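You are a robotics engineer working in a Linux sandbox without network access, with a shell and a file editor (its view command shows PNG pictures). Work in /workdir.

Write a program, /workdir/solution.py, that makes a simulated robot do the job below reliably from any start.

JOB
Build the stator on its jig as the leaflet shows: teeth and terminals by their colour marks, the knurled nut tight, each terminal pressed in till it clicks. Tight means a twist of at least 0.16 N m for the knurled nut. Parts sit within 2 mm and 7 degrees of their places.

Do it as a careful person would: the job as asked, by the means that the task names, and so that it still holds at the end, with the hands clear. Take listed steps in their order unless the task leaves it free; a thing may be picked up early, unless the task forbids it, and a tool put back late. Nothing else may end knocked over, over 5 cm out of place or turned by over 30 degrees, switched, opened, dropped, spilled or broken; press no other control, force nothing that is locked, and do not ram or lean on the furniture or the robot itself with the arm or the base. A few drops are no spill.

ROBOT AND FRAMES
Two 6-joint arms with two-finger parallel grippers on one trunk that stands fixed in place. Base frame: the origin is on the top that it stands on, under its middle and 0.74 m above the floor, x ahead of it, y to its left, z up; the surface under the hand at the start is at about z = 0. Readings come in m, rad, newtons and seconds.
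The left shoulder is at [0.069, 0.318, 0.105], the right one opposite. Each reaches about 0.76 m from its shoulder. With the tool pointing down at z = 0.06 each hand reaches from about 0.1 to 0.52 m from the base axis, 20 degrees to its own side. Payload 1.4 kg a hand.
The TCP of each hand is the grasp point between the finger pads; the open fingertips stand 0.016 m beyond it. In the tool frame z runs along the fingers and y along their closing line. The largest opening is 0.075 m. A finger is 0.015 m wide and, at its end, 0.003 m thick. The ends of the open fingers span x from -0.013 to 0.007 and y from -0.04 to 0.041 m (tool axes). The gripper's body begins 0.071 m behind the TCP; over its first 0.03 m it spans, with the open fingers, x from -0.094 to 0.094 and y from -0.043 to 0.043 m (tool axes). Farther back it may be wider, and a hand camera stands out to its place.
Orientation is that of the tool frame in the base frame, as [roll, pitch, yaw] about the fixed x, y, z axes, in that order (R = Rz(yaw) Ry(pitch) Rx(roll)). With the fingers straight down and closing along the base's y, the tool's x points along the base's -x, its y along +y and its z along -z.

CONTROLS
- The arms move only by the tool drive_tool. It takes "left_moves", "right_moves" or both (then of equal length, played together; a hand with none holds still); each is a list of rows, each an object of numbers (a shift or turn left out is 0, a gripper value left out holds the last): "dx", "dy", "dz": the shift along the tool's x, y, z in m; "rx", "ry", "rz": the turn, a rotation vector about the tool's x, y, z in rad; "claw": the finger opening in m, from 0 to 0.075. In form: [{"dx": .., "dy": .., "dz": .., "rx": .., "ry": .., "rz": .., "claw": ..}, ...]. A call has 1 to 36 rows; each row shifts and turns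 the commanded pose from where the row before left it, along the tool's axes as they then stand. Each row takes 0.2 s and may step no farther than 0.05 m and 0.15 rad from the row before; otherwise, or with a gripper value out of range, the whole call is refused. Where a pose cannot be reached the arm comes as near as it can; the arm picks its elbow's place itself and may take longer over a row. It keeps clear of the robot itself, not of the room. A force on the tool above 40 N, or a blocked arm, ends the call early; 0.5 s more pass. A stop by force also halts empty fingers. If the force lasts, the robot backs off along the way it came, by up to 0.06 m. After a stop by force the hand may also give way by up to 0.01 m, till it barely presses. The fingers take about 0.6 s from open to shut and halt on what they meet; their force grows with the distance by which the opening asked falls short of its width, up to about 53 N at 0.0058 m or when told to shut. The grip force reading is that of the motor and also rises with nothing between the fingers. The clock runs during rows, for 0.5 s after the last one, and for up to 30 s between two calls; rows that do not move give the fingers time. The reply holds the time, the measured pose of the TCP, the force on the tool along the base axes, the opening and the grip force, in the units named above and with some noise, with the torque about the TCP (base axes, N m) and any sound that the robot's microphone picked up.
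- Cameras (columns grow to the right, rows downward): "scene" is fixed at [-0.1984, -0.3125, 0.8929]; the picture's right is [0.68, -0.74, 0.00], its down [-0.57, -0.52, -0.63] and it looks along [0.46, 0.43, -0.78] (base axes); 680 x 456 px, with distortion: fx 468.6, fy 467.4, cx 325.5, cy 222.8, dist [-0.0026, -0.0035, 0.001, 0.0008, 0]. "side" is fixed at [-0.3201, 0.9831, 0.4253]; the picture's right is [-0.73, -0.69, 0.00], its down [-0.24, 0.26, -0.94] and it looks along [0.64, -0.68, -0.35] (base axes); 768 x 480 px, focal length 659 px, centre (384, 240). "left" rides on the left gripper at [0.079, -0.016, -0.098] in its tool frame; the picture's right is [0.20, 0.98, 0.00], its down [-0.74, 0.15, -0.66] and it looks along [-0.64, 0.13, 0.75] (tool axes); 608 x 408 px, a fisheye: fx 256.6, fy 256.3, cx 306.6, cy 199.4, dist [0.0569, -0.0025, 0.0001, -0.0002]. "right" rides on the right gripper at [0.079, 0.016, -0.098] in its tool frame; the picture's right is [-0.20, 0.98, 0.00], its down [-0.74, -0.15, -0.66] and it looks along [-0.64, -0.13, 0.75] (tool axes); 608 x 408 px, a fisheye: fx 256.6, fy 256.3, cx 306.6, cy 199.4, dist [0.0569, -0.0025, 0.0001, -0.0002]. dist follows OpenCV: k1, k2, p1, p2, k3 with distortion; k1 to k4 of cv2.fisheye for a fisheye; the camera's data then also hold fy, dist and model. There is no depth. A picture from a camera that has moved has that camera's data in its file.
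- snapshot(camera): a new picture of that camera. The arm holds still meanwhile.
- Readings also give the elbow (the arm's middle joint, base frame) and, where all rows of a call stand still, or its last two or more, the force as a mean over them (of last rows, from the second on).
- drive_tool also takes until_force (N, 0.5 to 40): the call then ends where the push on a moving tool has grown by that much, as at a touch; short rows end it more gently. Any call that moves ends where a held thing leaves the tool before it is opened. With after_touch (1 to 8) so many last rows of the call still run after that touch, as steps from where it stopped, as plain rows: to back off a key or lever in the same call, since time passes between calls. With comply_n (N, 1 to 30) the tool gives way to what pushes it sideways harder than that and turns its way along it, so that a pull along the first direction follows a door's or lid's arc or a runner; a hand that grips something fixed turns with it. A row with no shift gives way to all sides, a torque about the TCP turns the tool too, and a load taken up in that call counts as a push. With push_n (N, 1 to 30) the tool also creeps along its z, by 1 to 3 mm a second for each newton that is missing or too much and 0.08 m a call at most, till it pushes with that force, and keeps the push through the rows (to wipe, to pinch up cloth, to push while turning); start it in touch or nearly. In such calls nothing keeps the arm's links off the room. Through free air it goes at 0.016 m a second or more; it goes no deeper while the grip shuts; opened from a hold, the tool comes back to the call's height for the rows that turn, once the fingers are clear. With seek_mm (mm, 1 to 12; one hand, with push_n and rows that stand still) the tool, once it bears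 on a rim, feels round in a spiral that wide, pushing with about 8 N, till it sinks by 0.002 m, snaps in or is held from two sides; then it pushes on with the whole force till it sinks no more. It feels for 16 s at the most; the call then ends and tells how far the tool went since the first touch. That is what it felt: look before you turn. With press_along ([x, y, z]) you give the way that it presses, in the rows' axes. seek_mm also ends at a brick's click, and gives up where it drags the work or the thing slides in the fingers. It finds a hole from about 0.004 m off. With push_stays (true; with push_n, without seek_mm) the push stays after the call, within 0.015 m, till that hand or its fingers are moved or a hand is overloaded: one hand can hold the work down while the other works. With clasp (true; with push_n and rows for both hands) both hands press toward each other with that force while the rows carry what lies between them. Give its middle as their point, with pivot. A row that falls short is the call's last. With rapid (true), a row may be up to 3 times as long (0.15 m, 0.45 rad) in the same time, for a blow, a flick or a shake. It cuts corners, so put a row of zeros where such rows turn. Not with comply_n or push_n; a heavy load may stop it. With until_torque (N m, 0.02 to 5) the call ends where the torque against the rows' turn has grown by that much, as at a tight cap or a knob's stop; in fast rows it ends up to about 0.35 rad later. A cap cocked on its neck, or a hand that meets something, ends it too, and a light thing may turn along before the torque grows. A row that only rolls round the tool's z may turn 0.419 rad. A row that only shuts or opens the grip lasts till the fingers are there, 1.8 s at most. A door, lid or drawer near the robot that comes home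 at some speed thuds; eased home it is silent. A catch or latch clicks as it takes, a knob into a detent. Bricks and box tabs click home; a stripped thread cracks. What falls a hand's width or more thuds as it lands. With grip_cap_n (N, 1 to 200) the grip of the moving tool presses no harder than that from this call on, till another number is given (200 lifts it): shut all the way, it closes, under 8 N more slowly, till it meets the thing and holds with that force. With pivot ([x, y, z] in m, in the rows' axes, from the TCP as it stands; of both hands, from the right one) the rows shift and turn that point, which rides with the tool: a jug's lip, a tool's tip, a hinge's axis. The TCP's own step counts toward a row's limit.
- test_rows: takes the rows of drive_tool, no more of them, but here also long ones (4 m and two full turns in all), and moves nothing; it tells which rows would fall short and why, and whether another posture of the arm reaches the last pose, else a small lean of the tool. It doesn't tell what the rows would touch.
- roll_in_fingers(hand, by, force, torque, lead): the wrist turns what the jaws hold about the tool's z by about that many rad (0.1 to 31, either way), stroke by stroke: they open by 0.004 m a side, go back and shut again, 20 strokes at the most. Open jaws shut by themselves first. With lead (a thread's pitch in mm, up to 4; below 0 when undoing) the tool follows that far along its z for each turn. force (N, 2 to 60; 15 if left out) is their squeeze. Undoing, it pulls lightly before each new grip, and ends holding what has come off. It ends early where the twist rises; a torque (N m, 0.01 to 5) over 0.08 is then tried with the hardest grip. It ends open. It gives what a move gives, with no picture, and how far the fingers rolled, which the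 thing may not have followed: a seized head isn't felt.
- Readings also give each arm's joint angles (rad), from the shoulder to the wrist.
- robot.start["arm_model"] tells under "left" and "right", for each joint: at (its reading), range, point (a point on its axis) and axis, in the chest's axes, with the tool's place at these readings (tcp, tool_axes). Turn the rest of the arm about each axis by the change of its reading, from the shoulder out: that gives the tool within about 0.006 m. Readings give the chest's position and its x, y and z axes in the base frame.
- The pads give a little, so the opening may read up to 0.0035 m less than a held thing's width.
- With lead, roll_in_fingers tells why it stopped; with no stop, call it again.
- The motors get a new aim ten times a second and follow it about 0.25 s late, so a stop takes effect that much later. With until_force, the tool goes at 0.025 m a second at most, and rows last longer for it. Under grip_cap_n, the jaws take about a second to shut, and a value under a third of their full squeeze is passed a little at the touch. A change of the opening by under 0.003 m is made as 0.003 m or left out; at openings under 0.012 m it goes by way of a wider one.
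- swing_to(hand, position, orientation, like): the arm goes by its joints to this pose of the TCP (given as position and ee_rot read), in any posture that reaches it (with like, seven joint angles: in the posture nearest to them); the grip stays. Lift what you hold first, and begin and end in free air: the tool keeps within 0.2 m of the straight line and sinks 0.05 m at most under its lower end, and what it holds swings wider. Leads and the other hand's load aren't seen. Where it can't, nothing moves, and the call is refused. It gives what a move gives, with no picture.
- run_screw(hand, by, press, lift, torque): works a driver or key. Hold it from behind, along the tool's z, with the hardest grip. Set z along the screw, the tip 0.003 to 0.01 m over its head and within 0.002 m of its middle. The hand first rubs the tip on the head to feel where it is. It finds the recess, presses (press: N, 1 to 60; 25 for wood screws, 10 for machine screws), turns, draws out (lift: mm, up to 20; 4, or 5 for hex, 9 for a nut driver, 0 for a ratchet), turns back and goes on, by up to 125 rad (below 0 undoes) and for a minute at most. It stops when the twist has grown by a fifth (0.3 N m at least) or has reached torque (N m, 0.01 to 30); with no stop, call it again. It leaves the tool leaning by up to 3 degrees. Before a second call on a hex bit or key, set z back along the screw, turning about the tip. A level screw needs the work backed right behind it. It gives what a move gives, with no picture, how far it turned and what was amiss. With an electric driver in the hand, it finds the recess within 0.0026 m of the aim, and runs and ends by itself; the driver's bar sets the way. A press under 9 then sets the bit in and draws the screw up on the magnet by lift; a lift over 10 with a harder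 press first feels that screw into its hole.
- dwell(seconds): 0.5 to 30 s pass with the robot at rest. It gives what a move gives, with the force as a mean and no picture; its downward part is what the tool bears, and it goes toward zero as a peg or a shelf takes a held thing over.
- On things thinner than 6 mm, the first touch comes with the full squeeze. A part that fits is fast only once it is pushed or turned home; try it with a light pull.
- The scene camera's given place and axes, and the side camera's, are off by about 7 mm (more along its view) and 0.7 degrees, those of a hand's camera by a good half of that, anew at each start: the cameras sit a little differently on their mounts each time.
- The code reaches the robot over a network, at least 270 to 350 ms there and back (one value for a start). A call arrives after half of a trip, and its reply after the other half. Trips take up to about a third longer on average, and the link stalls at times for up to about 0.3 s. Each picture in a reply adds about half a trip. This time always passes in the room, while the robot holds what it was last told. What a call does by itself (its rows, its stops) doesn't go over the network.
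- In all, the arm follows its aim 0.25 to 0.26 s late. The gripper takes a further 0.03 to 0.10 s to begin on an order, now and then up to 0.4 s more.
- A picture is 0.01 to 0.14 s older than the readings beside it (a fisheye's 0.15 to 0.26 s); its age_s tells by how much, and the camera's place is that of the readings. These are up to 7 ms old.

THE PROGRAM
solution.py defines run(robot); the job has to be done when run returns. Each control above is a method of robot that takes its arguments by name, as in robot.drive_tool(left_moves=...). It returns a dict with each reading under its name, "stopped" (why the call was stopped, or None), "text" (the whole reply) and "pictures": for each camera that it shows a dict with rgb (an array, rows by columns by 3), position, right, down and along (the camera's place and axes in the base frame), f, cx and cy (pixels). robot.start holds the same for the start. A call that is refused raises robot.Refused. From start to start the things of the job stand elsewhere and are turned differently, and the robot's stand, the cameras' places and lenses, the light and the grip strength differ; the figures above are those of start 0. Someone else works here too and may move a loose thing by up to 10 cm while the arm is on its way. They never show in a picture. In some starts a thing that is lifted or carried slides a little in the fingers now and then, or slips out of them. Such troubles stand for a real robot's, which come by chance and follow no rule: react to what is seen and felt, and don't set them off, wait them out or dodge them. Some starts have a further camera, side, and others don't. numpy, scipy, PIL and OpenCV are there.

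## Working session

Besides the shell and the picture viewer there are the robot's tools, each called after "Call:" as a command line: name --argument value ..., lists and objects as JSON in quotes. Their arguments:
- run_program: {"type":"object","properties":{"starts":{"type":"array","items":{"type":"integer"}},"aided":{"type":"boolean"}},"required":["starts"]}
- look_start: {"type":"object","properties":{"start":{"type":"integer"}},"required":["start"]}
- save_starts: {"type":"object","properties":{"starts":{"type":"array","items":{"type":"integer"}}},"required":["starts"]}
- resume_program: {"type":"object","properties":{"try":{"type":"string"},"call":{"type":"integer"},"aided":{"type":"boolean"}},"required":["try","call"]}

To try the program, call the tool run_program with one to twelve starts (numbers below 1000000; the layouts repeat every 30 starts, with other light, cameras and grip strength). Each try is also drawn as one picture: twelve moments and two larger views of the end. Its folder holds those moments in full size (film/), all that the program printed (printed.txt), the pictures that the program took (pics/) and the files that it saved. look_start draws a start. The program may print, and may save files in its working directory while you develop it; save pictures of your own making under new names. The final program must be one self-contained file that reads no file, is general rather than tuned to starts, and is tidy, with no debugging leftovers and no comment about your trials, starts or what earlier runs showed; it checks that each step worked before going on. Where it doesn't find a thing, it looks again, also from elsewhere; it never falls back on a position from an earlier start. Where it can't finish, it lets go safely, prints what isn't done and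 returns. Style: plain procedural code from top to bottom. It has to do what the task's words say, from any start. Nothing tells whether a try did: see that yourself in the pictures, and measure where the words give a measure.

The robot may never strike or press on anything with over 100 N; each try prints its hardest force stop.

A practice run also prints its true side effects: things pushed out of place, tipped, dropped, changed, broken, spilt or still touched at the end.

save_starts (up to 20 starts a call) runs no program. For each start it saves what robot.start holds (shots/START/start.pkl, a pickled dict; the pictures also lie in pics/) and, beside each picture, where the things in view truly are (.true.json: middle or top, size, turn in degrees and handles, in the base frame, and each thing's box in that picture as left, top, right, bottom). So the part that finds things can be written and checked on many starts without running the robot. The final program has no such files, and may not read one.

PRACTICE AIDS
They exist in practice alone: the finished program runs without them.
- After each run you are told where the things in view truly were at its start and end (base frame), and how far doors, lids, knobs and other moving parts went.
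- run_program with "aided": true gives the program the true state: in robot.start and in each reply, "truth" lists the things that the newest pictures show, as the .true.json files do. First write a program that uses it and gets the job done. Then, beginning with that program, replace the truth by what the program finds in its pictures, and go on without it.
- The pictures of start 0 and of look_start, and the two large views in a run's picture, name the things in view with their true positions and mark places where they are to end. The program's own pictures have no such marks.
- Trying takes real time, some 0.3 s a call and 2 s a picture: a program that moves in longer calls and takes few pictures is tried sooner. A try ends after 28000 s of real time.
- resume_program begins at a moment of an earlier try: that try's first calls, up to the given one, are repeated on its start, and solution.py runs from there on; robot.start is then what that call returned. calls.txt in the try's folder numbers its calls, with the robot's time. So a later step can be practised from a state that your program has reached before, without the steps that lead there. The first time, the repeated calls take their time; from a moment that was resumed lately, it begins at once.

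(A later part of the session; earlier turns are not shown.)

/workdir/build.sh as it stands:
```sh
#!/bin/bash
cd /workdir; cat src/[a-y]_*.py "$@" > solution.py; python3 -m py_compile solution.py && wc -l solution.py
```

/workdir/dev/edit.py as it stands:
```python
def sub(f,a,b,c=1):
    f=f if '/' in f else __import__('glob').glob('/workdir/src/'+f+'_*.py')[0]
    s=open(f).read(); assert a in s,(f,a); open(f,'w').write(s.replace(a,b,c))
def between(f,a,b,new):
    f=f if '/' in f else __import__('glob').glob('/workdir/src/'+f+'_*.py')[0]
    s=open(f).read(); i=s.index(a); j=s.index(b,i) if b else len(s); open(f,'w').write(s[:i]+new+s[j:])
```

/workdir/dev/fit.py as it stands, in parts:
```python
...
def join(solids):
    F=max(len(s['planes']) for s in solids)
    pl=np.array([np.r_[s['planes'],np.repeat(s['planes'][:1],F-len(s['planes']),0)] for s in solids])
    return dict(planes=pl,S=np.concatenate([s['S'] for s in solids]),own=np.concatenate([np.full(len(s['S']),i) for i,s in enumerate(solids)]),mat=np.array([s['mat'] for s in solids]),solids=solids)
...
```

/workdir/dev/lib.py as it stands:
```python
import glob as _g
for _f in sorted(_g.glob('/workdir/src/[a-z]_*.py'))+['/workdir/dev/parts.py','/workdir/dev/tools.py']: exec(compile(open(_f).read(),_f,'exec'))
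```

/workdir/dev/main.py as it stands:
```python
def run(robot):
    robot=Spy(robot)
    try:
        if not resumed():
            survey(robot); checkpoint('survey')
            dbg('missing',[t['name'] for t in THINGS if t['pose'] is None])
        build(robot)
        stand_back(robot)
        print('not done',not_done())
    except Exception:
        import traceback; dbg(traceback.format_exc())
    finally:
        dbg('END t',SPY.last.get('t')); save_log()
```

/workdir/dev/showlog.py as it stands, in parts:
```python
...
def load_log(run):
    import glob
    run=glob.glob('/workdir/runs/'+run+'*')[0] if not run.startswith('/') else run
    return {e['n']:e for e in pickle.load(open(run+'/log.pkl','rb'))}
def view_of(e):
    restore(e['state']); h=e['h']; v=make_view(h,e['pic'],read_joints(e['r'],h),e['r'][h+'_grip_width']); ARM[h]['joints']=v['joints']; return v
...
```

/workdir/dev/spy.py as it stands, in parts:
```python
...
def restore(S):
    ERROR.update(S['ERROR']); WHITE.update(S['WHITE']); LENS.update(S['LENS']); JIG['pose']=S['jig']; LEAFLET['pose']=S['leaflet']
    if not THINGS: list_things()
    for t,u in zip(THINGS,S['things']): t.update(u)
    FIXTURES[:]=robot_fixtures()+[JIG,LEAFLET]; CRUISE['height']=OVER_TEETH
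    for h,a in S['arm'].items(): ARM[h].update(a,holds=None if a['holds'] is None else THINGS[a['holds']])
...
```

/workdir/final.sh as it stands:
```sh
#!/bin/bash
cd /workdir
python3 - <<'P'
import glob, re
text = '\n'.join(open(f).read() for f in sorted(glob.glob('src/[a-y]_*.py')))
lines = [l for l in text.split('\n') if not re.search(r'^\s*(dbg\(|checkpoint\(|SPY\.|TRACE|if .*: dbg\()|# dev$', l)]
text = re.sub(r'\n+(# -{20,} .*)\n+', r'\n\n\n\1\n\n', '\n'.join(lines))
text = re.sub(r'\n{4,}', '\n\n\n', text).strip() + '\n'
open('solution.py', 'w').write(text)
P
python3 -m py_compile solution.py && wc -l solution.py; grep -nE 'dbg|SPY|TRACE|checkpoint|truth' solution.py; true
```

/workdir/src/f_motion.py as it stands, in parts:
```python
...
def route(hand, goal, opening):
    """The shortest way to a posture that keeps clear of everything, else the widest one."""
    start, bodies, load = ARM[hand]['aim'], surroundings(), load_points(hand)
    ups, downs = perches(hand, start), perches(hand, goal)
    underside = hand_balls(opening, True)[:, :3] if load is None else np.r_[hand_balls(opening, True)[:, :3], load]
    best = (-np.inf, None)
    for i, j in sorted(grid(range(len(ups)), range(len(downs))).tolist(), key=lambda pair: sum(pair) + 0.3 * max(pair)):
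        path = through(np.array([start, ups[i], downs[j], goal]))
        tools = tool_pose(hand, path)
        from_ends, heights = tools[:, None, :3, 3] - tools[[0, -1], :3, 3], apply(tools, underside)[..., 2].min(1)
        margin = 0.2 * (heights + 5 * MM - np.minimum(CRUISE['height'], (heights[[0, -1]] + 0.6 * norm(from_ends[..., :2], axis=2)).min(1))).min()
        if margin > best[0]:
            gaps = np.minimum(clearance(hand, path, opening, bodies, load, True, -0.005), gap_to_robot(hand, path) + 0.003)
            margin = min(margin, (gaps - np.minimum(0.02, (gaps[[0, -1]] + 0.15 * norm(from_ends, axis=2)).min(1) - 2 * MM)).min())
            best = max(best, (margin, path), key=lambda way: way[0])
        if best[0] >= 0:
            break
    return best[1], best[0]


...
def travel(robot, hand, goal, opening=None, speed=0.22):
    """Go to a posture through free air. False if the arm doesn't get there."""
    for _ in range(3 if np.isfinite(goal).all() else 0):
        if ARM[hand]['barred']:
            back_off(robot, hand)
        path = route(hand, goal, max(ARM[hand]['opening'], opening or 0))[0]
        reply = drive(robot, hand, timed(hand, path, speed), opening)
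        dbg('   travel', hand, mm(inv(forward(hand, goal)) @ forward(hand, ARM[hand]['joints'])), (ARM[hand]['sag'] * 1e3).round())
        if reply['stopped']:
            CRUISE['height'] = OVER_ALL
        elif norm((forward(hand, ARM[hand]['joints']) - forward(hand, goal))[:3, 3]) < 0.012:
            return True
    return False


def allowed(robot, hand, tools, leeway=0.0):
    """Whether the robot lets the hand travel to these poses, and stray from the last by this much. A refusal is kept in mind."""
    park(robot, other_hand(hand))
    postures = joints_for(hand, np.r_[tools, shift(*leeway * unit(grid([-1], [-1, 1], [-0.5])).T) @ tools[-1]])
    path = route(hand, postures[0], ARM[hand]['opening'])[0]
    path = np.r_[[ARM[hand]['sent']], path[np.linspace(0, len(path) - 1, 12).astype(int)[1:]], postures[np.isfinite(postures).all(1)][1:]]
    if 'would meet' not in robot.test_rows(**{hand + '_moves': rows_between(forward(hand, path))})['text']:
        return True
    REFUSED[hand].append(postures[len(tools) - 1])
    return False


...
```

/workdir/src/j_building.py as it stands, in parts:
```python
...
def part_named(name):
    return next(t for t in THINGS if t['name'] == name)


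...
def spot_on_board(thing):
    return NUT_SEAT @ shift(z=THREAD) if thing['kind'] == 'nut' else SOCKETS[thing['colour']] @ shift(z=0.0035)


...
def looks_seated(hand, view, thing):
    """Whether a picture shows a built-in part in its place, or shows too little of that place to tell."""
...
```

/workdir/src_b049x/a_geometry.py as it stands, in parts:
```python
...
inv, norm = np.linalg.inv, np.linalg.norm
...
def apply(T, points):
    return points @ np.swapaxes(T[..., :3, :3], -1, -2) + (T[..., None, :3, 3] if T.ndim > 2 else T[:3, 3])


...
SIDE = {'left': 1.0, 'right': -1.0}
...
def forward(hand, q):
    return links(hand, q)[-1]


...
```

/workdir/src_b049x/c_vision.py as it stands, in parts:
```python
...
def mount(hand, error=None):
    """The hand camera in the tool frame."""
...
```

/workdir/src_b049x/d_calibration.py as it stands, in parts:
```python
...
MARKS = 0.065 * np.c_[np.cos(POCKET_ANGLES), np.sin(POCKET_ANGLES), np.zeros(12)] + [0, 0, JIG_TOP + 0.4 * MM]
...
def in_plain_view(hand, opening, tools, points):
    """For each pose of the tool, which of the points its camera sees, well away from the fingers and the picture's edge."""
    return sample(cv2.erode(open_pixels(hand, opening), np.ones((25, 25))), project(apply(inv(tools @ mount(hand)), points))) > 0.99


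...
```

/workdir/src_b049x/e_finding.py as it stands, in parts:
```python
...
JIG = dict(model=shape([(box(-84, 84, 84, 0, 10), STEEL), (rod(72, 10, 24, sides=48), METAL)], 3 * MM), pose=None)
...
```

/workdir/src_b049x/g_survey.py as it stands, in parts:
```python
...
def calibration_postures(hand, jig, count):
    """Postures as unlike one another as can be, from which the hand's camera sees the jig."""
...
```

```bash
cd /workdir && export OMP_NUM_THREADS=1 OPENBLAS_NUM_THREADS=1 && python3 - <<'E'
exec(open('/workdir/dev/edit.py').read())
sub('f','    return best[1], best[0]\n','    return best[1]\n')
sub('f',"opening or 0))[0]","opening or 0))")
sub('f',"ARM[hand]['opening'])[0]\n    path = np.r_","ARM[hand]['opening'])\n    path = np.r_")
E
grep -n "route(" src/*.py dev/*.py | head; cat > t64.py <<'E'
exec(open('/workdir/dev/showlog.py').read())
said=[]
dbg=lambda *a:said.append(a)
L=load_log('049_start108')
import copy
S=L[789]['state']
for n in [789,791]+[k for k in L if 791<k<900]:
    v=view_of(L[n]); h=v['hand']; restore(S)
    d=norm(v['camera'][:3,3]-JIG['pose'][:3,3]); marks=in_plain_view(h,0.075,v['tool'][None],apply(JIG['pose'],MARKS)).sum()
    if marks<=10 and n>791: continue
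    row=[]
    for name in ('blue terminal','red terminal','yellow terminal','nut'):
        restore(S); t=part_named(name)
        if name!='nut': t.update(pose=part_named('board')['pose']@spot_on_board(t),fitted=True)
        ok=looks_seated(h,v,t); s=said[-1]; row.append(f'{name[:4]} {int(ok)} {s[2]:.2f} {s[3]:.2f} {s[4]:.0f}')
    print(n,h,round(d,2),' | '.join(row))
for h in SIDE:
    q=calibration_postures(h,JIG['pose'],2); print(h,[norm((forward(h,x)@mount(h))[:3,3]-JIG['pose'][:3,3]).round(2) for x in q])
E
python3 t64.py; ./final.sh; python3 dev/unused.py
```

```text
src/f_motion.py:248:def route(hand, goal, opening):
src/f_motion.py:282:        path = route(hand, goal, max(ARM[hand]['opening'], opening or 0))
src/f_motion.py:296:    path = route(hand, postures[0], ARM[hand]['opening'])
dev/e18.py:20:            path,m=route(hand,q,0.03)
789 right 0.26 blue 1 0.54 0.76 341 | red  1 0.00 0.00 0 | yell 1 0.27 0.87 974 | nut 1 0.85 0.98 1316
791 right 0.29 blue 1 0.71 0.73 229 | red  1 0.00 0.00 0 | yell 1 0.32 0.83 262 | nut 1 0.89 0.97 905
796 left 0.28 blue 1 0.49 0.96 831 | red  1 0.18 0.61 622 | yell 0 0.14 0.55 934 | nut 1 0.48 0.84 1708
801 right 0.4 blue 1 0.60 0.65 303 | red  1 0.17 0.27 342 | yell 1 0.24 0.44 370 | nut 1 0.61 0.91 505
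834 right 0.4 blue 1 0.43 0.43 346 | red  0 0.14 0.21 307 | yell 1 0.20 0.39 346 | nut 1 0.74 0.84 484
848 right 0.43 blue 1 0.46 0.48 260 | red  0 0.17 0.25 298 | yell 1 0.19 0.42 307 | nut 1 0.67 0.89 431
891 left 0.28 blue 1 0.47 0.97 822 | red  1 0.18 0.57 602 | yell 0 0.12 0.52 908 | nut 1 0.45 0.81 1660
896 right 0.43 blue 1 0.44 0.49 258 | red  0 0.18 0.25 296 | yell 1 0.22 0.44 304 | nut 1 0.69 0.82 427
left [np.float64(0.35), np.float64(0.26)]
right [np.float64(0.27), np.float64(0.38)]
2308 solution.py
unused globals ['run']
```

```bash
cd /workdir && cp solution.py final_b050.py && rm -rf src_b050 && cp -r src src_b050 && ./build.sh dev/spy.py dev/main.py && df -h /workdir | tail -1
```

```text
2421 solution.py
/dev/vda        252G   16G   66G  20% /
```

Call:
run_program --starts '[210,221,232,234,237,228]' --aided false

```text
start 210: the program ran to its end; ended at 1760 s after 928 calls; force stops 0; side effects: none; picture: runs/050_start210/film.png
truly, at the start (base frame, m): red wound tooth middle [0.349, 0.102, 0.031], turned -34.0 degrees; red wound tooth middle [0.156, 0.506, 0.031], turned -48.0 degrees; yellow wound tooth middle [0.073, 0.072, 0.031], turned -67.0 degrees; yellow wound tooth middle [0.341, 0.345, 0.031], turned 34.0 degrees; blue wound tooth middle [0.482, 0.086, 0.031], turned 68.0 degrees; blue wound tooth middle [0.455, 0.284, 0.031], turned 31.0 degrees; red wound tooth middle [0.454, 0.381, 0.031], turned 131.0 degrees; red wound tooth middle [0.522, -0.056, 0.031], turned -151.0 degrees; yellow wound tooth middle [0.169, 0.434, 0.031], turned -169.0 degrees; yellow wound tooth middle [0.328, 0.014, 0.031], turned 7.0 degrees; blue wound tooth middle [0.461, 0.336, 0.031], turned -91.0 degrees; blue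 wound tooth middle [0.411, 0.129, 0.031], turned -113.0 degrees; stator sleeve middle [0.381, 0.62, 0.015], turned 32.0 degrees; centring mandrel middle [0.448, 0.461, 0.041], turned -89.0 degrees; connection board middle [0.417, -0.02, 0.008], turned -85.0 degrees; knurled nut middle [0.341, -0.177, 0.01], turned -69.0 degrees
truly, at the end (base frame, m): red wound tooth middle [0.279, 0.265, 0.046], turned 105.0 degrees; red wound tooth middle [0.301, 0.185, 0.046], turned -75.0 degrees; yellow wound tooth middle [0.25, 0.214, 0.046], turned -165.0 degrees; yellow wound tooth middle [0.33, 0.235, 0.046], turned 15.0 degrees; blue wound tooth middle [0.319, 0.254, 0.046], turned 44.0 degrees; blue wound tooth middle [0.301, 0.265, 0.046], turned 74.0 degrees; red wound tooth middle [0.261, 0.254, 0.046], turned 135.0 degrees; red wound tooth middle [0.319, 0.195, 0.046], turned -45.0 degrees; yellow wound tooth middle [0.33, 0.214, 0.046], turned -15.0 degrees; yellow wound tooth middle [0.25, 0.236, 0.046], turned 165.0 degrees; blue wound tooth middle [0.279, 0.185, 0.046], turned -105.0 degrees; blue wound tooth middle [0.261, 0.196, 0.046], turned -135.0 degrees; stator sleeve middle [0.29, 0.226, 0.039], turned -90.0 degrees; centring mandrel middle [0.29, 0.225, 0.065], turned -90.0 degrees; connection board middle [0.29, 0.225, 0.084], turned -90.0 degrees; knurled nut middle [0.29, 0.225, 0.102], turned -11.0 degrees
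the fingers missed the red tooth
the left arm would meet the robot, carrying the blue terminal that way
the fingers missed the blue terminal
the left arm would meet the robot, carrying the blue terminal that way
the fingers missed the blue terminal
the blue terminal isn't where it was seen
not done []

start 221: the program ran to its end; ended at 1681 s after 892 calls; force stops 0; side effects: none; picture: runs/050_start221/film.png
truly, at the start (base frame, m): red wound tooth middle [0.383, -0.133, 0.031], turned 16.0 degrees; red wound tooth middle [0.079, 0.041, 0.031], turned 170.0 degrees; yellow wound tooth middle [0.163, 0.081, 0.031], turned -133.0 degrees; yellow wound tooth middle [0.164, -0.095, 0.031], turned 51.0 degrees; blue wound tooth middle [0.332, -0.472, 0.031], turned 58.0 degrees; blue wound tooth middle [0.416, -0.03, 0.031], turned 137.0 degrees; red wound tooth middle [0.477, 0.054, 0.031], turned -36.0 degrees; red wound tooth middle [0.407, -0.444, 0.031], turned -29.0 degrees; yellow wound tooth middle [0.486, -0.127, 0.031], turned -14.0 degrees; yellow wound tooth middle [0.073, -0.081, 0.031], turned 80.0 degrees; blue wound tooth middle [0.401, 0.069, 0.031], turned 150.0 degrees; blue wound tooth middle [0.154, 0.001, 0.031], turned 64.0 degrees; stator sleeve middle [0.293, 0.407, 0.015], turned 99.0 degrees; centring mandrel middle [0.432, 0.202, 0.041], turned -22.0 degrees; connection board middle [0.453, -0.295, 0.008], turned 82.0 degrees; knurled nut middle [0.39, -0.193, 0.01], turned -109.0 degrees
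truly, at the end (base frame, m): red wound tooth middle [0.301, -0.065, 0.046], turned -75.0 degrees; red wound tooth middle [0.261, 0.004, 0.046], turned 135.0 degrees; yellow wound tooth middle [0.25, -0.014, 0.046], turned 165.0 degrees; yellow wound tooth middle [0.25, -0.035, 0.046], turned -165.0 degrees; blue wound tooth middle [0.3, 0.015, 0.046], turned 76.0 degrees; blue wound tooth middle [0.319, 0.005, 0.046], turned 45.0 degrees; red wound tooth middle [0.279, 0.015, 0.046], turned 105.0 degrees; red wound tooth middle [0.319, -0.054, 0.046], turned -45.0 degrees; yellow wound tooth middle [0.33, -0.035, 0.046], turned -15.0 degrees; yellow wound tooth middle [0.33, -0.014, 0.046], turned 14.0 degrees; blue wound tooth middle [0.279, -0.065, 0.046], turned -105.0 degrees; blue wound tooth middle [0.26, -0.054, 0.046], turned -135.0 degrees; stator sleeve middle [0.29, -0.026, 0.039], turned -90.0 degrees; centring mandrel middle [0.29, -0.025, 0.065], turned -80.0 degrees; connection board middle [0.29, -0.025, 0.084], turned -90.0 degrees; knurled nut middle [0.29, -0.025, 0.102], turned 173.0 degrees
the board isn't where it was seen
not done []

start 232: the program ran to its end; ended at 1587 s after 874 calls; force stops 0; side effects: none; picture: runs/050_start232/film.png
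truly, at the start (base frame, m): red wound tooth middle [0.118, -0.031, 0.031], turned -164.0 degrees; red wound tooth middle [0.372, 0.143, 0.031], turned -49.0 degrees; yellow wound tooth middle [0.465, -0.142, 0.031], turned -71.0 degrees; yellow wound tooth middle [0.378, 0.022, 0.031], turned 171.0 degrees; blue wound tooth middle [0.239, -0.179, 0.031], turned -165.0 degrees; blue wound tooth middle [0.165, 0.203, 0.031], turned 10.0 degrees; red wound tooth middle [0.082, 0.091, 0.031], turned 95.0 degrees; red wound tooth middle [0.107, -0.442, 0.031], turned -168.0 degrees; yellow wound tooth middle [0.382, 0.086, 0.031], turned 52.0 degrees; yellow wound tooth middle [0.539, -0.335, 0.031], turned -163.0 degrees; blue wound tooth middle [0.431, -0.021, 0.031], turned 16.0 degrees; blue wound tooth middle [0.157, 0.017, 0.031], turned -153.0 degrees; stator sleeve middle [0.324, 0.361, 0.015], turned -73.0 degrees; centring mandrel middle [0.449, 0.049, 0.041], turned 177.0 degrees; connection board middle [0.385, -0.245, 0.008], turned -80.0 degrees; knurled nut middle [0.341, -0.423, 0.01], turned -164.0 degrees
truly, at the end (base frame, m): red wound tooth middle [0.261, -0.046, 0.046], turned 136.0 degrees; red wound tooth middle [0.279, -0.035, 0.046], turned 106.0 degrees; yellow wound tooth middle [0.33, -0.064, 0.046], turned 15.0 degrees; yellow wound tooth middle [0.25, -0.085, 0.046], turned -165.0 degrees; blue wound tooth middle [0.26, -0.104, 0.046], turned -135.0 degrees; blue wound tooth middle [0.319, -0.046, 0.046], turned 45.0 degrees; red wound tooth middle [0.301, -0.115, 0.046], turned -75.0 degrees; red wound tooth middle [0.319, -0.105, 0.046], turned -45.0 degrees; yellow wound tooth middle [0.33, -0.086, 0.046], turned -15.0 degrees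; yellow wound tooth middle [0.25, -0.064, 0.046], turned 165.0 degrees; blue wound tooth middle [0.279, -0.115, 0.046], turned -105.0 degrees; blue wound tooth middle [0.3, -0.035, 0.046], turned 76.0 degrees; stator sleeve middle [0.29, -0.075, 0.039], turned -93.0 degrees; centring mandrel middle [0.289, -0.074, 0.065], turned 176.0 degrees; connection board middle [0.289, -0.075, 0.084], turned -91.0 degrees; knurled nut middle [0.289, -0.074, 0.102], turned 18.0 degrees
not done []

start 234: the program ran to its end; ended at 1609 s after 911 calls; force stops 0; side effects: none; picture: runs/050_start234/film.png
truly, at the start (base frame, m): red wound tooth middle [0.537, -0.496, 0.031], turned 80.0 degrees; red wound tooth middle [0.106, 0.017, 0.031], turned -38.0 degrees; yellow wound tooth middle [0.423, -0.223, 0.031], turned 104.0 degrees; yellow wound tooth middle [0.189, -0.12, 0.031], turned 157.0 degrees; blue wound tooth middle [0.442, -0.148, 0.031], turned 20.0 degrees; blue wound tooth middle [0.467, -0.196, 0.031], turned 3.0 degrees; red wound tooth middle [0.516, 0.083, 0.031], turned 25.0 degrees; red wound tooth middle [0.457, -0.306, 0.031], turned -32.0 degrees; yellow wound tooth middle [0.346, -0.055, 0.031], turned -162.0 degrees; yellow wound tooth middle [0.167, -0.257, 0.031], turned -173.0 degrees; blue wound tooth middle [0.078, -0.066, 0.031], turned 103.0 degrees; blue wound tooth middle [0.136, -0.43, 0.031], turned -86.0 degrees; stator sleeve middle [0.332, 0.267, 0.015], turned 134.0 degrees; centring mandrel middle [0.423, -0.033, 0.041], turned -156.0 degrees; connection board middle [0.429, -0.414, 0.008], turned -90.0 degrees; knurled nut middle [0.468, -0.564, 0.01], turned -143.0 degrees
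truly, at the end (base frame, m): red wound tooth middle [0.279, -0.135, 0.046], turned 105.0 degrees; red wound tooth middle [0.319, -0.204, 0.046], turned -46.0 degrees; yellow wound tooth middle [0.25, -0.186, 0.046], turned -165.0 degrees; yellow wound tooth middle [0.33, -0.164, 0.046], turned 15.0 degrees; blue wound tooth middle [0.261, -0.204, 0.046], turned -135.0 degrees; blue wound tooth middle [0.319, -0.146, 0.046], turned 46.0 degrees; red wound tooth middle [0.261, -0.146, 0.046], turned 135.0 degrees; red wound tooth middle [0.301, -0.215, 0.046], turned -75.0 degrees; yellow wound tooth middle [0.25, -0.165, 0.046], turned 164.0 degrees; yellow wound tooth middle [0.33, -0.186, 0.046], turned -14.0 degrees; blue wound tooth middle [0.3, -0.135, 0.046], turned 76.0 degrees; blue wound tooth middle [0.279, -0.215, 0.046], turned -105.0 degrees; stator sleeve middle [0.291, -0.175, 0.039], turned 91.0 degrees; centring mandrel middle [0.29, -0.175, 0.065], turned -87.0 degrees; connection board middle [0.29, -0.175, 0.084], turned -89.0 degrees; knurled nut middle [0.29, -0.175, 0.102], turned -56.0 degrees
the mandrel isn't where it was seen
not done []

start 237: the program ran to its end; ended at 1911 s after 1052 calls; force stops 0; side effects: none; picture: runs/050_start237/film.png
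truly, at the start (base frame, m): red wound tooth middle [0.487, -0.049, 0.031], turned 114.0 degrees; red wound tooth middle [0.432, 0.345, 0.031], turned -23.0 degrees; yellow wound tooth middle [0.06, 0.089, 0.031], turned 91.0 degrees; yellow wound tooth middle [0.38, 0.395, 0.031], turned -9.0 degrees; blue wound tooth middle [0.347, -0.048, 0.031], turned -148.0 degrees; blue wound tooth middle [0.111, 0.13, 0.031], turned -29.0 degrees; red wound tooth middle [0.412, 0.179, 0.031], turned -132.0 degrees; red wound tooth middle [0.152, -0.15, 0.031], turned -68.0 degrees; yellow wound tooth middle [0.431, 0.493, 0.031], turned -161.0 degrees; yellow wound tooth middle [0.468, 0.115, 0.031], turned -2.0 degrees; blue wound tooth middle [0.088, 0.479, 0.031], turned -124.0 degrees; blue wound tooth middle [0.361, 0.031, 0.031], turned 31.0 degrees; stator sleeve middle [0.423, 0.626, 0.015], turned -7.0 degrees; centring mandrel middle [0.443, 0.251, 0.041], turned -71.0 degrees; connection board middle [0.46, -0.244, 0.008], turned -135.0 degrees; knurled nut middle [0.437, 0.044, 0.01], turned -162.0 degrees
truly, at the end (base frame, m): red wound tooth middle [0.301, 0.186, 0.046], turned -75.0 degrees; red wound tooth middle [0.319, 0.196, 0.046], turned -45.0 degrees; yellow wound tooth middle [0.33, 0.235, 0.046], turned 14.0 degrees; yellow wound tooth middle [0.25, 0.215, 0.046], turned -165.0 degrees; blue wound tooth middle [0.26, 0.196, 0.046], turned -135.0 degrees; red wound tooth middle [0.261, 0.254, 0.046], turned 135.0 degrees; red wound tooth middle [0.279, 0.265, 0.046], turned 105.0 degrees; yellow wound tooth middle [0.33, 0.215, 0.046], turned -15.0 degrees; yellow wound tooth middle [0.25, 0.236, 0.046], turned 165.0 degrees; blue wound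 tooth middle [0.301, 0.265, 0.046], turned 75.0 degrees; blue wound tooth middle [0.28, 0.185, 0.046], turned -107.0 degrees; stator sleeve middle [0.29, 0.225, 0.039], turned -90.0 degrees; centring mandrel middle [0.289, 0.225, 0.065], turned -44.0 degrees; connection board middle [0.29, 0.225, 0.084], turned -90.0 degrees; knurled nut middle [0.289, 0.225, 0.102], turned -90.0 degrees; red terminal middle [0.255, 0.225, 0.096], turned 98.0 degrees
the red tooth has slipped out of the fingers
the yellow tooth has slipped out of the fingers
the yellow tooth isn't where it was seen
not done []

start 228: the program ran to its end; ended at 1791 s after 992 calls; force stops 0; side effects: none; picture: runs/050_start228/film.png
truly, at the start (base frame, m): red wound tooth middle [0.388, 0.063, 0.031], turned 54.0 degrees; red wound tooth middle [0.363, 0.366, 0.031], turned -165.0 degrees; yellow wound tooth middle [0.202, -0.245, 0.031], turned -98.0 degrees; yellow wound tooth middle [0.135, 0.041, 0.031], turned 115.0 degrees; blue wound tooth middle [0.126, -0.007, 0.031], turned -83.0 degrees; blue wound tooth middle [0.17, 0.243, 0.031], turned 126.0 degrees; red wound tooth middle [0.361, 0.274, 0.031], turned -129.0 degrees; red wound tooth middle [0.385, -0.335, 0.031], turned 137.0 degrees; yellow wound tooth middle [0.459, 0.447, 0.031], turned -103.0 degrees; yellow wound tooth middle [0.429, -0.265, 0.031], turned -146.0 degrees; blue wound tooth middle [0.459, 0.358, 0.031], turned 127.0 degrees; blue wound tooth middle [0.06, -0.168, 0.031], turned 5.0 degrees; stator sleeve middle [0.325, 0.545, 0.015], turned 137.0 degrees; centring mandrel middle [0.435, 0.221, 0.041], turned -120.0 degrees; connection board middle [0.397, -0.062, 0.008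], turned 165.0 degrees; knurled nut middle [0.38, -0.244, 0.01], turned -93.0 degrees
truly, at the end (base frame, m): red wound tooth middle [0.279, 0.165, 0.046], turned 105.0 degrees; red wound tooth middle [0.301, 0.085, 0.046], turned -75.0 degrees; yellow wound tooth middle [0.33, 0.115, 0.046], turned -15.0 degrees; yellow wound tooth middle [0.25, 0.115, 0.046], turned -165.0 degrees; blue wound tooth middle [0.301, 0.165, 0.046], turned 75.0 degrees; blue wound tooth middle [0.261, 0.096, 0.046], turned -135.0 degrees; red wound tooth middle [0.261, 0.155, 0.046], turned 135.0 degrees; red wound tooth middle [0.319, 0.096, 0.046], turned -45.0 degrees; yellow wound tooth middle [0.25, 0.136, 0.046], turned 165.0 degrees; yellow wound tooth middle [0.33, 0.135, 0.046], turned 14.0 degrees; blue wound tooth middle [0.319, 0.154, 0.046], turned 44.0 degrees; blue wound tooth middle [0.279, 0.085, 0.046], turned -105.0 degrees; stator sleeve middle [0.29, 0.124, 0.039], turned 93.0 degrees; centring mandrel middle [0.289, 0.124, 0.065], turned -152.0 degrees; connection board middle [0.29, 0.125, 0.084], turned -90.0 degrees; knurled nut middle [0.289, 0.124, 0.102], turned -21.0 degrees
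the yellow terminal isn't where it was seen
the yellow terminal isn't where it was seen
not done []
```

```bash
cd /workdir && python3 - <<'E'
import cv2,glob,numpy as np
fs=sorted(glob.glob('runs/050_*/film.png'))
im=cv2.imread(fs[0]); print(im.shape); print(sorted(glob.glob('runs/050_start210/film/*'))[-4:])
E
for d in runs/050_*; do echo == $d; grep -E "MISHAP|search|NUDGE|CORNERED|ALIGN|draw |SITS (sleeve|mandrel|nut|board|\w+ terminal)|snap$|Traceback" $d/debug.txt | sed 's/np.float64//g' | cut -c1-170; done
```

```text
(1000, 1280, 3)
['runs/050_start210/film/08_1042s.png', 'runs/050_start210/film/09_1286s.png', 'runs/050_start210/film/10_1505s.png', 'runs/050_start210/film/11_1760s.png']
== runs/050_start210
[138] MISHAP the fingers missed the red tooth
[433] SITS sleeve 0.585 0.764 1422.193 (0.6 0.1 -0.0 | -0.3 -1.1 0.0) 
[463] SITS mandrel 0.558 0.568 3659.4 (0.5 0.0 1.3 | 1.7 -0.4 -0.0) 
[487] SITS board 0.494 0.818 12642.223 (-0.1 0.1 0.2 | -0.2 0.6 -0.3) 
[554] SITS nut 0.534 0.786 2211.784 (0.1 0.3 -0.3 | -0.1 0.5 0.0) 
[652]    draw -0.567 [-0.6, -0.4, 23.7] 0.15 (1.4 1.5 7.0 | -1.2 1.0 -2.0)
[654]    draw 0.567 [1.3, 1.1, 23.9] 0.21 (2.3 -0.9 8.4 | 0.8 1.0 -2.2)
[669] ALIGN ((0.00047528080655322554), (-9.30303545884118e-05)) 0.004
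[677] MISHAP the left arm would meet the robot, carrying the blue terminal that way
[690] MISHAP the fingers missed the blue terminal
[699] MISHAP the left arm would meet the robot, carrying the blue terminal that way
[713] MISHAP the fingers missed the blue terminal
[724] MISHAP the blue terminal isn't where it was seen
[736] search [('blue terminal', array([ 0.144, -0.16 ,  0.008]), (1.01))]
[773]    press 15 (0.0 1.6 -4.0 | 0.3 0.2 0.0) [0.4, 0.1, 14.5] snap
[779] SITS blue terminal 0.474 0.707 349.22 (0.6 -0.1 0.5 | 0.2 0.2 0.0) 
[840]    press 15 (0.2 1.1 -4.1 | 0.6 -0.1 -0.1) [-0.3, 0.1, 16.8] snap
[846] SITS yellow terminal 0.382 0.928 359.355 (0.4 -0.4 1.4 | 0.1 -0.3 0.0) 
[904]    press 15 (-0.0 0.0 -4.4 | 0.0 -0.1 -0.2) [0.4, -1.2, 15.4] snap
[910] SITS red terminal 0.443 0.869 364.783 (-0.2 -0.3 0.2 | 0.2 -0.7 -0.0) 
[912] ALIGN ((0.0007627223497537579), (0.015438616040417729)) 0.004
[927] ALIGN ((0.0006957560374818226), (-0.006484554794372952)) 0.004
== runs/050_start221
[469] SITS sleeve 0.533 0.696 1429.72 (1.6 0.6 -0.2 | -0.4 -0.4 0.1) 
[509] SITS mandrel 0.485 0.822 3235.049 (1.0 0.1 1.7 | -0.1 -1.3 -0.2) 
[516] MISHAP the board isn't where it was seen
[528] search [('board', array([ 0.47 , -0.223,  0.008]), (0.82))]
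[555] SITS board 0.374 0.749 11761.33 (0.1 -0.2 0.3 | 0.1 0.1 -0.0) 
[582] SITS nut 0.368 0.837 2277.314 (0.2 -0.1 0.5 | 0.2 -0.1 0.0) 
[686]    draw -0.567 [0.7, 1.2, 28.2] 0.19 (1.9 0.9 9.4 | -0.9 1.7 -1.9)
[688]    draw 0.567 [1.4, -0.9, 25.6] 0.25 (2.5 -2.4 9.1 | 1.2 0.6 -2.4)
[701] ALIGN ((0.0010270445327072231), (0.0016213257288393555)) 0.004
[737]    press 15 (-0.1 -1.2 -3.3 | -0.8 0.2 0.1) [-0.2, 1.1, 16.1] snap
[743] SITS blue terminal 0.401 0.77 346.661 (0.2 -0.5 1.6 | 0.5 0.2 -0.0) 
[802]    press 15 (-0.3 -0.3 -4.6 | -0.2 0.3 0.1) [-0.2, -0.1, 17.2] snap
[808] SITS yellow terminal 0.264 0.853 325.735 (0.3 -0.2 -0.1 | 0.1 0.3 0.0) 
[868]    press 15 (0.3 -1.4 -5.9 | -0.9 0.2 0.3) [-1.5, 0.8, 17.4] snap
[874] SITS red terminal 0.354 0.584 355.985 (-0.3 -0.3 1.3 | 0.2 -0.4 -0.0) 
[876] ALIGN ((0.0012037422407149318), (-0.03777520699182531)) 0.004
[891] ALIGN ((0.0007413697025191398), (0.0028436631118657304)) 0.004
== runs/050_start228
[498] SITS sleeve 0.614 0.923 1293.324 (-1.6 0.8 0.1 | 0.2 0.7 2.3) 
[529] SITS mandrel 0.507 0.781 3893.834 (2.4 0.3 3.7 | -0.2 -1.6 -0.1) 
[556] SITS board 0.61 0.828 15648.016 (-0.2 -0.0 0.2 | -0.1 0.5 0.1) 
[616] SITS nut 0.552 0.74 2786.135 (-0.3 -0.4 -0.8 | 0.3 -0.1 0.0) 
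[719]    draw -0.567 [0.5, -0.1, 21.8] 0.2 (0.7 -1.8 13.4 | -0.6 1.4 -1.6)
[721]    draw 0.567 [-0.4, -2.4, 21.5] 0.32 (-0.8 -1.8 14.2 | 1.1 0.8 -1.5)
[738] ALIGN ((0.0011107259453995162), (0.0029779253816813595)) 0.004
[772]    press 15 (-2.1 1.1 -5.9 | -0.2 0.4 0.1) [0.1, 1.0, 16.5] snap
[778] SITS blue terminal 0.426 0.791 405.432 (0.5 0.4 1.4 | 0.4 0.6 -0.0) 
[795] MISHAP the yellow terminal isn't where it was seen
[805] search [('yellow terminal', array([ 0.207, -0.182,  0.007]), (1.06))]
[822] MISHAP the yellow terminal isn't where it was seen
[832] search [('yellow terminal', array([ 0.207, -0.182,  0.006]), (1.04))]
[889]    press 15 (-2.5 -0.3 -4.1 | -0.4 0.8 -0.4) [-1.1, 0.6, 16.2] snap
[895] SITS yellow terminal 0.411 0.931 389.479 (-0.3 -0.4 1.1 | -0.0 -0.4 0.0) 
[958]    press 15 (-0.7 0.2 -4.0 | -0.1 0.2 -0.2) [-3.2, 0.0, 16.7] snap
[964] SITS red terminal 0.354 0.552 391.637 (0.1 0.2 1.4 | -0.3 -0.0 0.1) 
[966] ALIGN ((0.0020184996704743587), (0.0015811390026374912)) 0.004
[991] ALIGN ((0.0003039588922213733), (-0.006122249040173542)) 0.004
== runs/050_start232
[449] SITS sleeve 0.279 0.35 2171.74 (0.0 -0.1 3.6 | -0.1 -0.2 -1.4) 
[482] SITS mandrel 0.466 0.559 3890.331 (0.5 0.1 3.2 | 0.1 -1.2 0.2) 
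[509] SITS board 0.615 0.813 12929.229 (-0.2 0.1 0.3 | -0.1 0.4 -0.1) 
[543] SITS nut 0.638 0.751 2569.494 (-0.1 0.8 -0.9 | -0.3 -0.1 0.0) 
[646]    draw -0.567 [-1.4, 0.2, 25.2] 0.21 (4.1 0.4 7.8 | -1.0 1.8 -1.8)
[648]    draw 0.567 [0.2, 0.2, 24.5] 0.23 (5.0 -3.5 10.4 | 1.0 1.9 -2.1)
[661] ALIGN ((0.0006253657853104686), (0.0035297223379332273)) 0.004
[720]    press 15 (-0.2 1.0 -5.8 | 0.2 0.5 -0.0) [-2.3, -1.1, 15.3] snap
[726] SITS blue terminal 0.531 0.81 295.053 (0.2 0.0 0.8 | 0.2 0.2 -0.0) 
[785]    press 15 (-0.5 -1.6 -3.1 | 0.0 0.7 -0.2) [-0.3, -0.7, 14.1] snap
[791] SITS yellow terminal 0.287 0.911 304.457 (-0.5 0.2 0.6 | -0.4 -0.1 0.0) 
[850]    press 15 (-1.0 0.6 -5.7 | -0.1 0.3 0.3) [-1.4, 0.4, 14.9] snap
[856] SITS red terminal 0.389 0.802 324.013 (-0.1 -0.5 0.9 | 0.2 -0.4 -0.0) 
[858] ALIGN ((0.0003808831955923913), (0.04622529485249409)) 0.004
[873] ALIGN ((0.0005308471732647322), (-0.013056887841447394)) 0.004
== runs/050_start234
[484] SITS sleeve 0.597 0.762 1289.18 (-1.6 -1.1 0.4 | 0.3 1.0 0.6) 
[491] MISHAP the mandrel isn't where it was seen
[505] search [('mandrel', array([0.431, 0.062, 0.027]), (0.85))]
[537] SITS mandrel 0.323 0.549 4365.714 (1.2 -0.8 3.4 | -0.2 0.3 -0.0) 
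[564] SITS board 0.516 0.793 14675.473 (-0.3 0.1 0.3 | -0.2 0.5 -0.1) 
[593] SITS nut 0.411 0.863 2496.974 (-0.2 0.6 0.4 | -0.0 0.2 -0.0) 
[697]    draw -0.567 [0.2, -0.6, 24.4] 0.18 (2.1 0.8 6.3 | -1.1 1.2 -2.0)
[699]    draw 0.567 [0.6, 0.2, 25.2] 0.21 (1.1 -2.7 6.8 | 0.9 0.9 -2.1)
[712] ALIGN ((0.0010319074203820548), (0.007133105896180898)) 0.004
[774]    press 15 (-0.9 1.5 -5.1 | 0.2 0.2 0.4) [0.2, 1.4, 16.0] snap
[780] SITS blue terminal 0.456 0.86 359.437 (-0.1 0.1 0.7 | 0.3 -0.0 -0.0) 
[814]    press 15 (-1.2 -1.3 -5.1 | -0.7 0.6 -0.3) [0.3, -2.6, 16.5] snap
[820] SITS yellow terminal 0.301 0.913 376.354 (0.7 -0.2 0.6 | 0.0 0.2 -0.0) 
[885]    press 15 (-0.0 -1.1 -5.6 | -0.5 0.1 0.2) [1.0, -0.2, 16.8] snap
[891] SITS red terminal 0.468 0.854 373.325 (-0.4 0.5 0.8 | 0.1 -0.4 -0.0) 
[894] ALIGN ((0.0015800395828963437), (-0.11050402474779825)) 0.004
[910] ALIGN ((0.0005652516519829901), (0.009195961012105345)) 0.004
== runs/050_start237
[97] MISHAP the red tooth has slipped out of the fingers
[107] search [('red tooth', array([0.444, 0.174, 0.009]), (0.87))]
[364] MISHAP the yellow tooth has slipped out of the fingers
[375] search [('yellow tooth', array([0.46 , 0.087, 0.011]), (0.87))]
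[432] MISHAP the yellow tooth isn't where it was seen
[442] search [('yellow tooth', array([0.118, 0.587, 0.015]), (0.89))]
[642] SITS sleeve 0.526 0.852 1320.688 (-0.3 -0.4 -0.7 | 0.1 -0.0 0.3) 
[682] SITS mandrel 0.559 0.742 3521.295 (1.1 0.2 1.4 | 1.1 -0.9 0.1) 
[711] SITS board 0.542 0.794 9841.174 (-0.1 -0.2 0.2 | 0.0 0.1 0.3) 
[738] SITS nut 0.41 0.8 2485.099 (0.2 -0.1 0.2 | 0.0 0.5 0.0) 
[840]    draw -0.567 [0.0, -0.4, 22.2] 0.23 (0.9 1.0 9.3 | -1.0 1.2 -1.7)
[842]    draw 0.567 [1.5, 1.1, 21.3] 0.2 (2.3 -1.6 11.4 | 1.1 1.3 -2.0)
[855] ALIGN ((0.0008553809609946405), (0.0007674919847660591)) 0.004
[918]    press 15 (-0.2 2.6 -6.4 | 0.6 0.1 0.2) [0.4, 0.0, 14.1] snap
[924] SITS blue terminal 0.43 0.77 375.435 (0.4 -0.1 0.9 | 0.1 -0.0 -0.0) 
[965]    press 15 (-0.6 -1.1 -4.9 | -0.5 0.1 -0.2) [0.3, -2.0, 15.6] snap
[971] SITS yellow terminal 0.397 0.929 376.225 (0.3 -0.2 1.4 | 0.1 -0.4 0.0) 
[1029]    press 15 (-4.3 0.9 -4.1 | 0.7 1.7 -0.3) [0.6, 3.4, 17.2] snap
[1035] SITS red terminal 0.426 0.674 382.206 (-0.3 0.4 0.5 | -0.0 -0.3 -0.0) 
[1037] ALIGN ((0.0009984443176609184), (-0.0723899185479078)) 0.004
[1051] ALIGN ((0.0007154506252715139), (-0.00559845371013664)) 0.004
```

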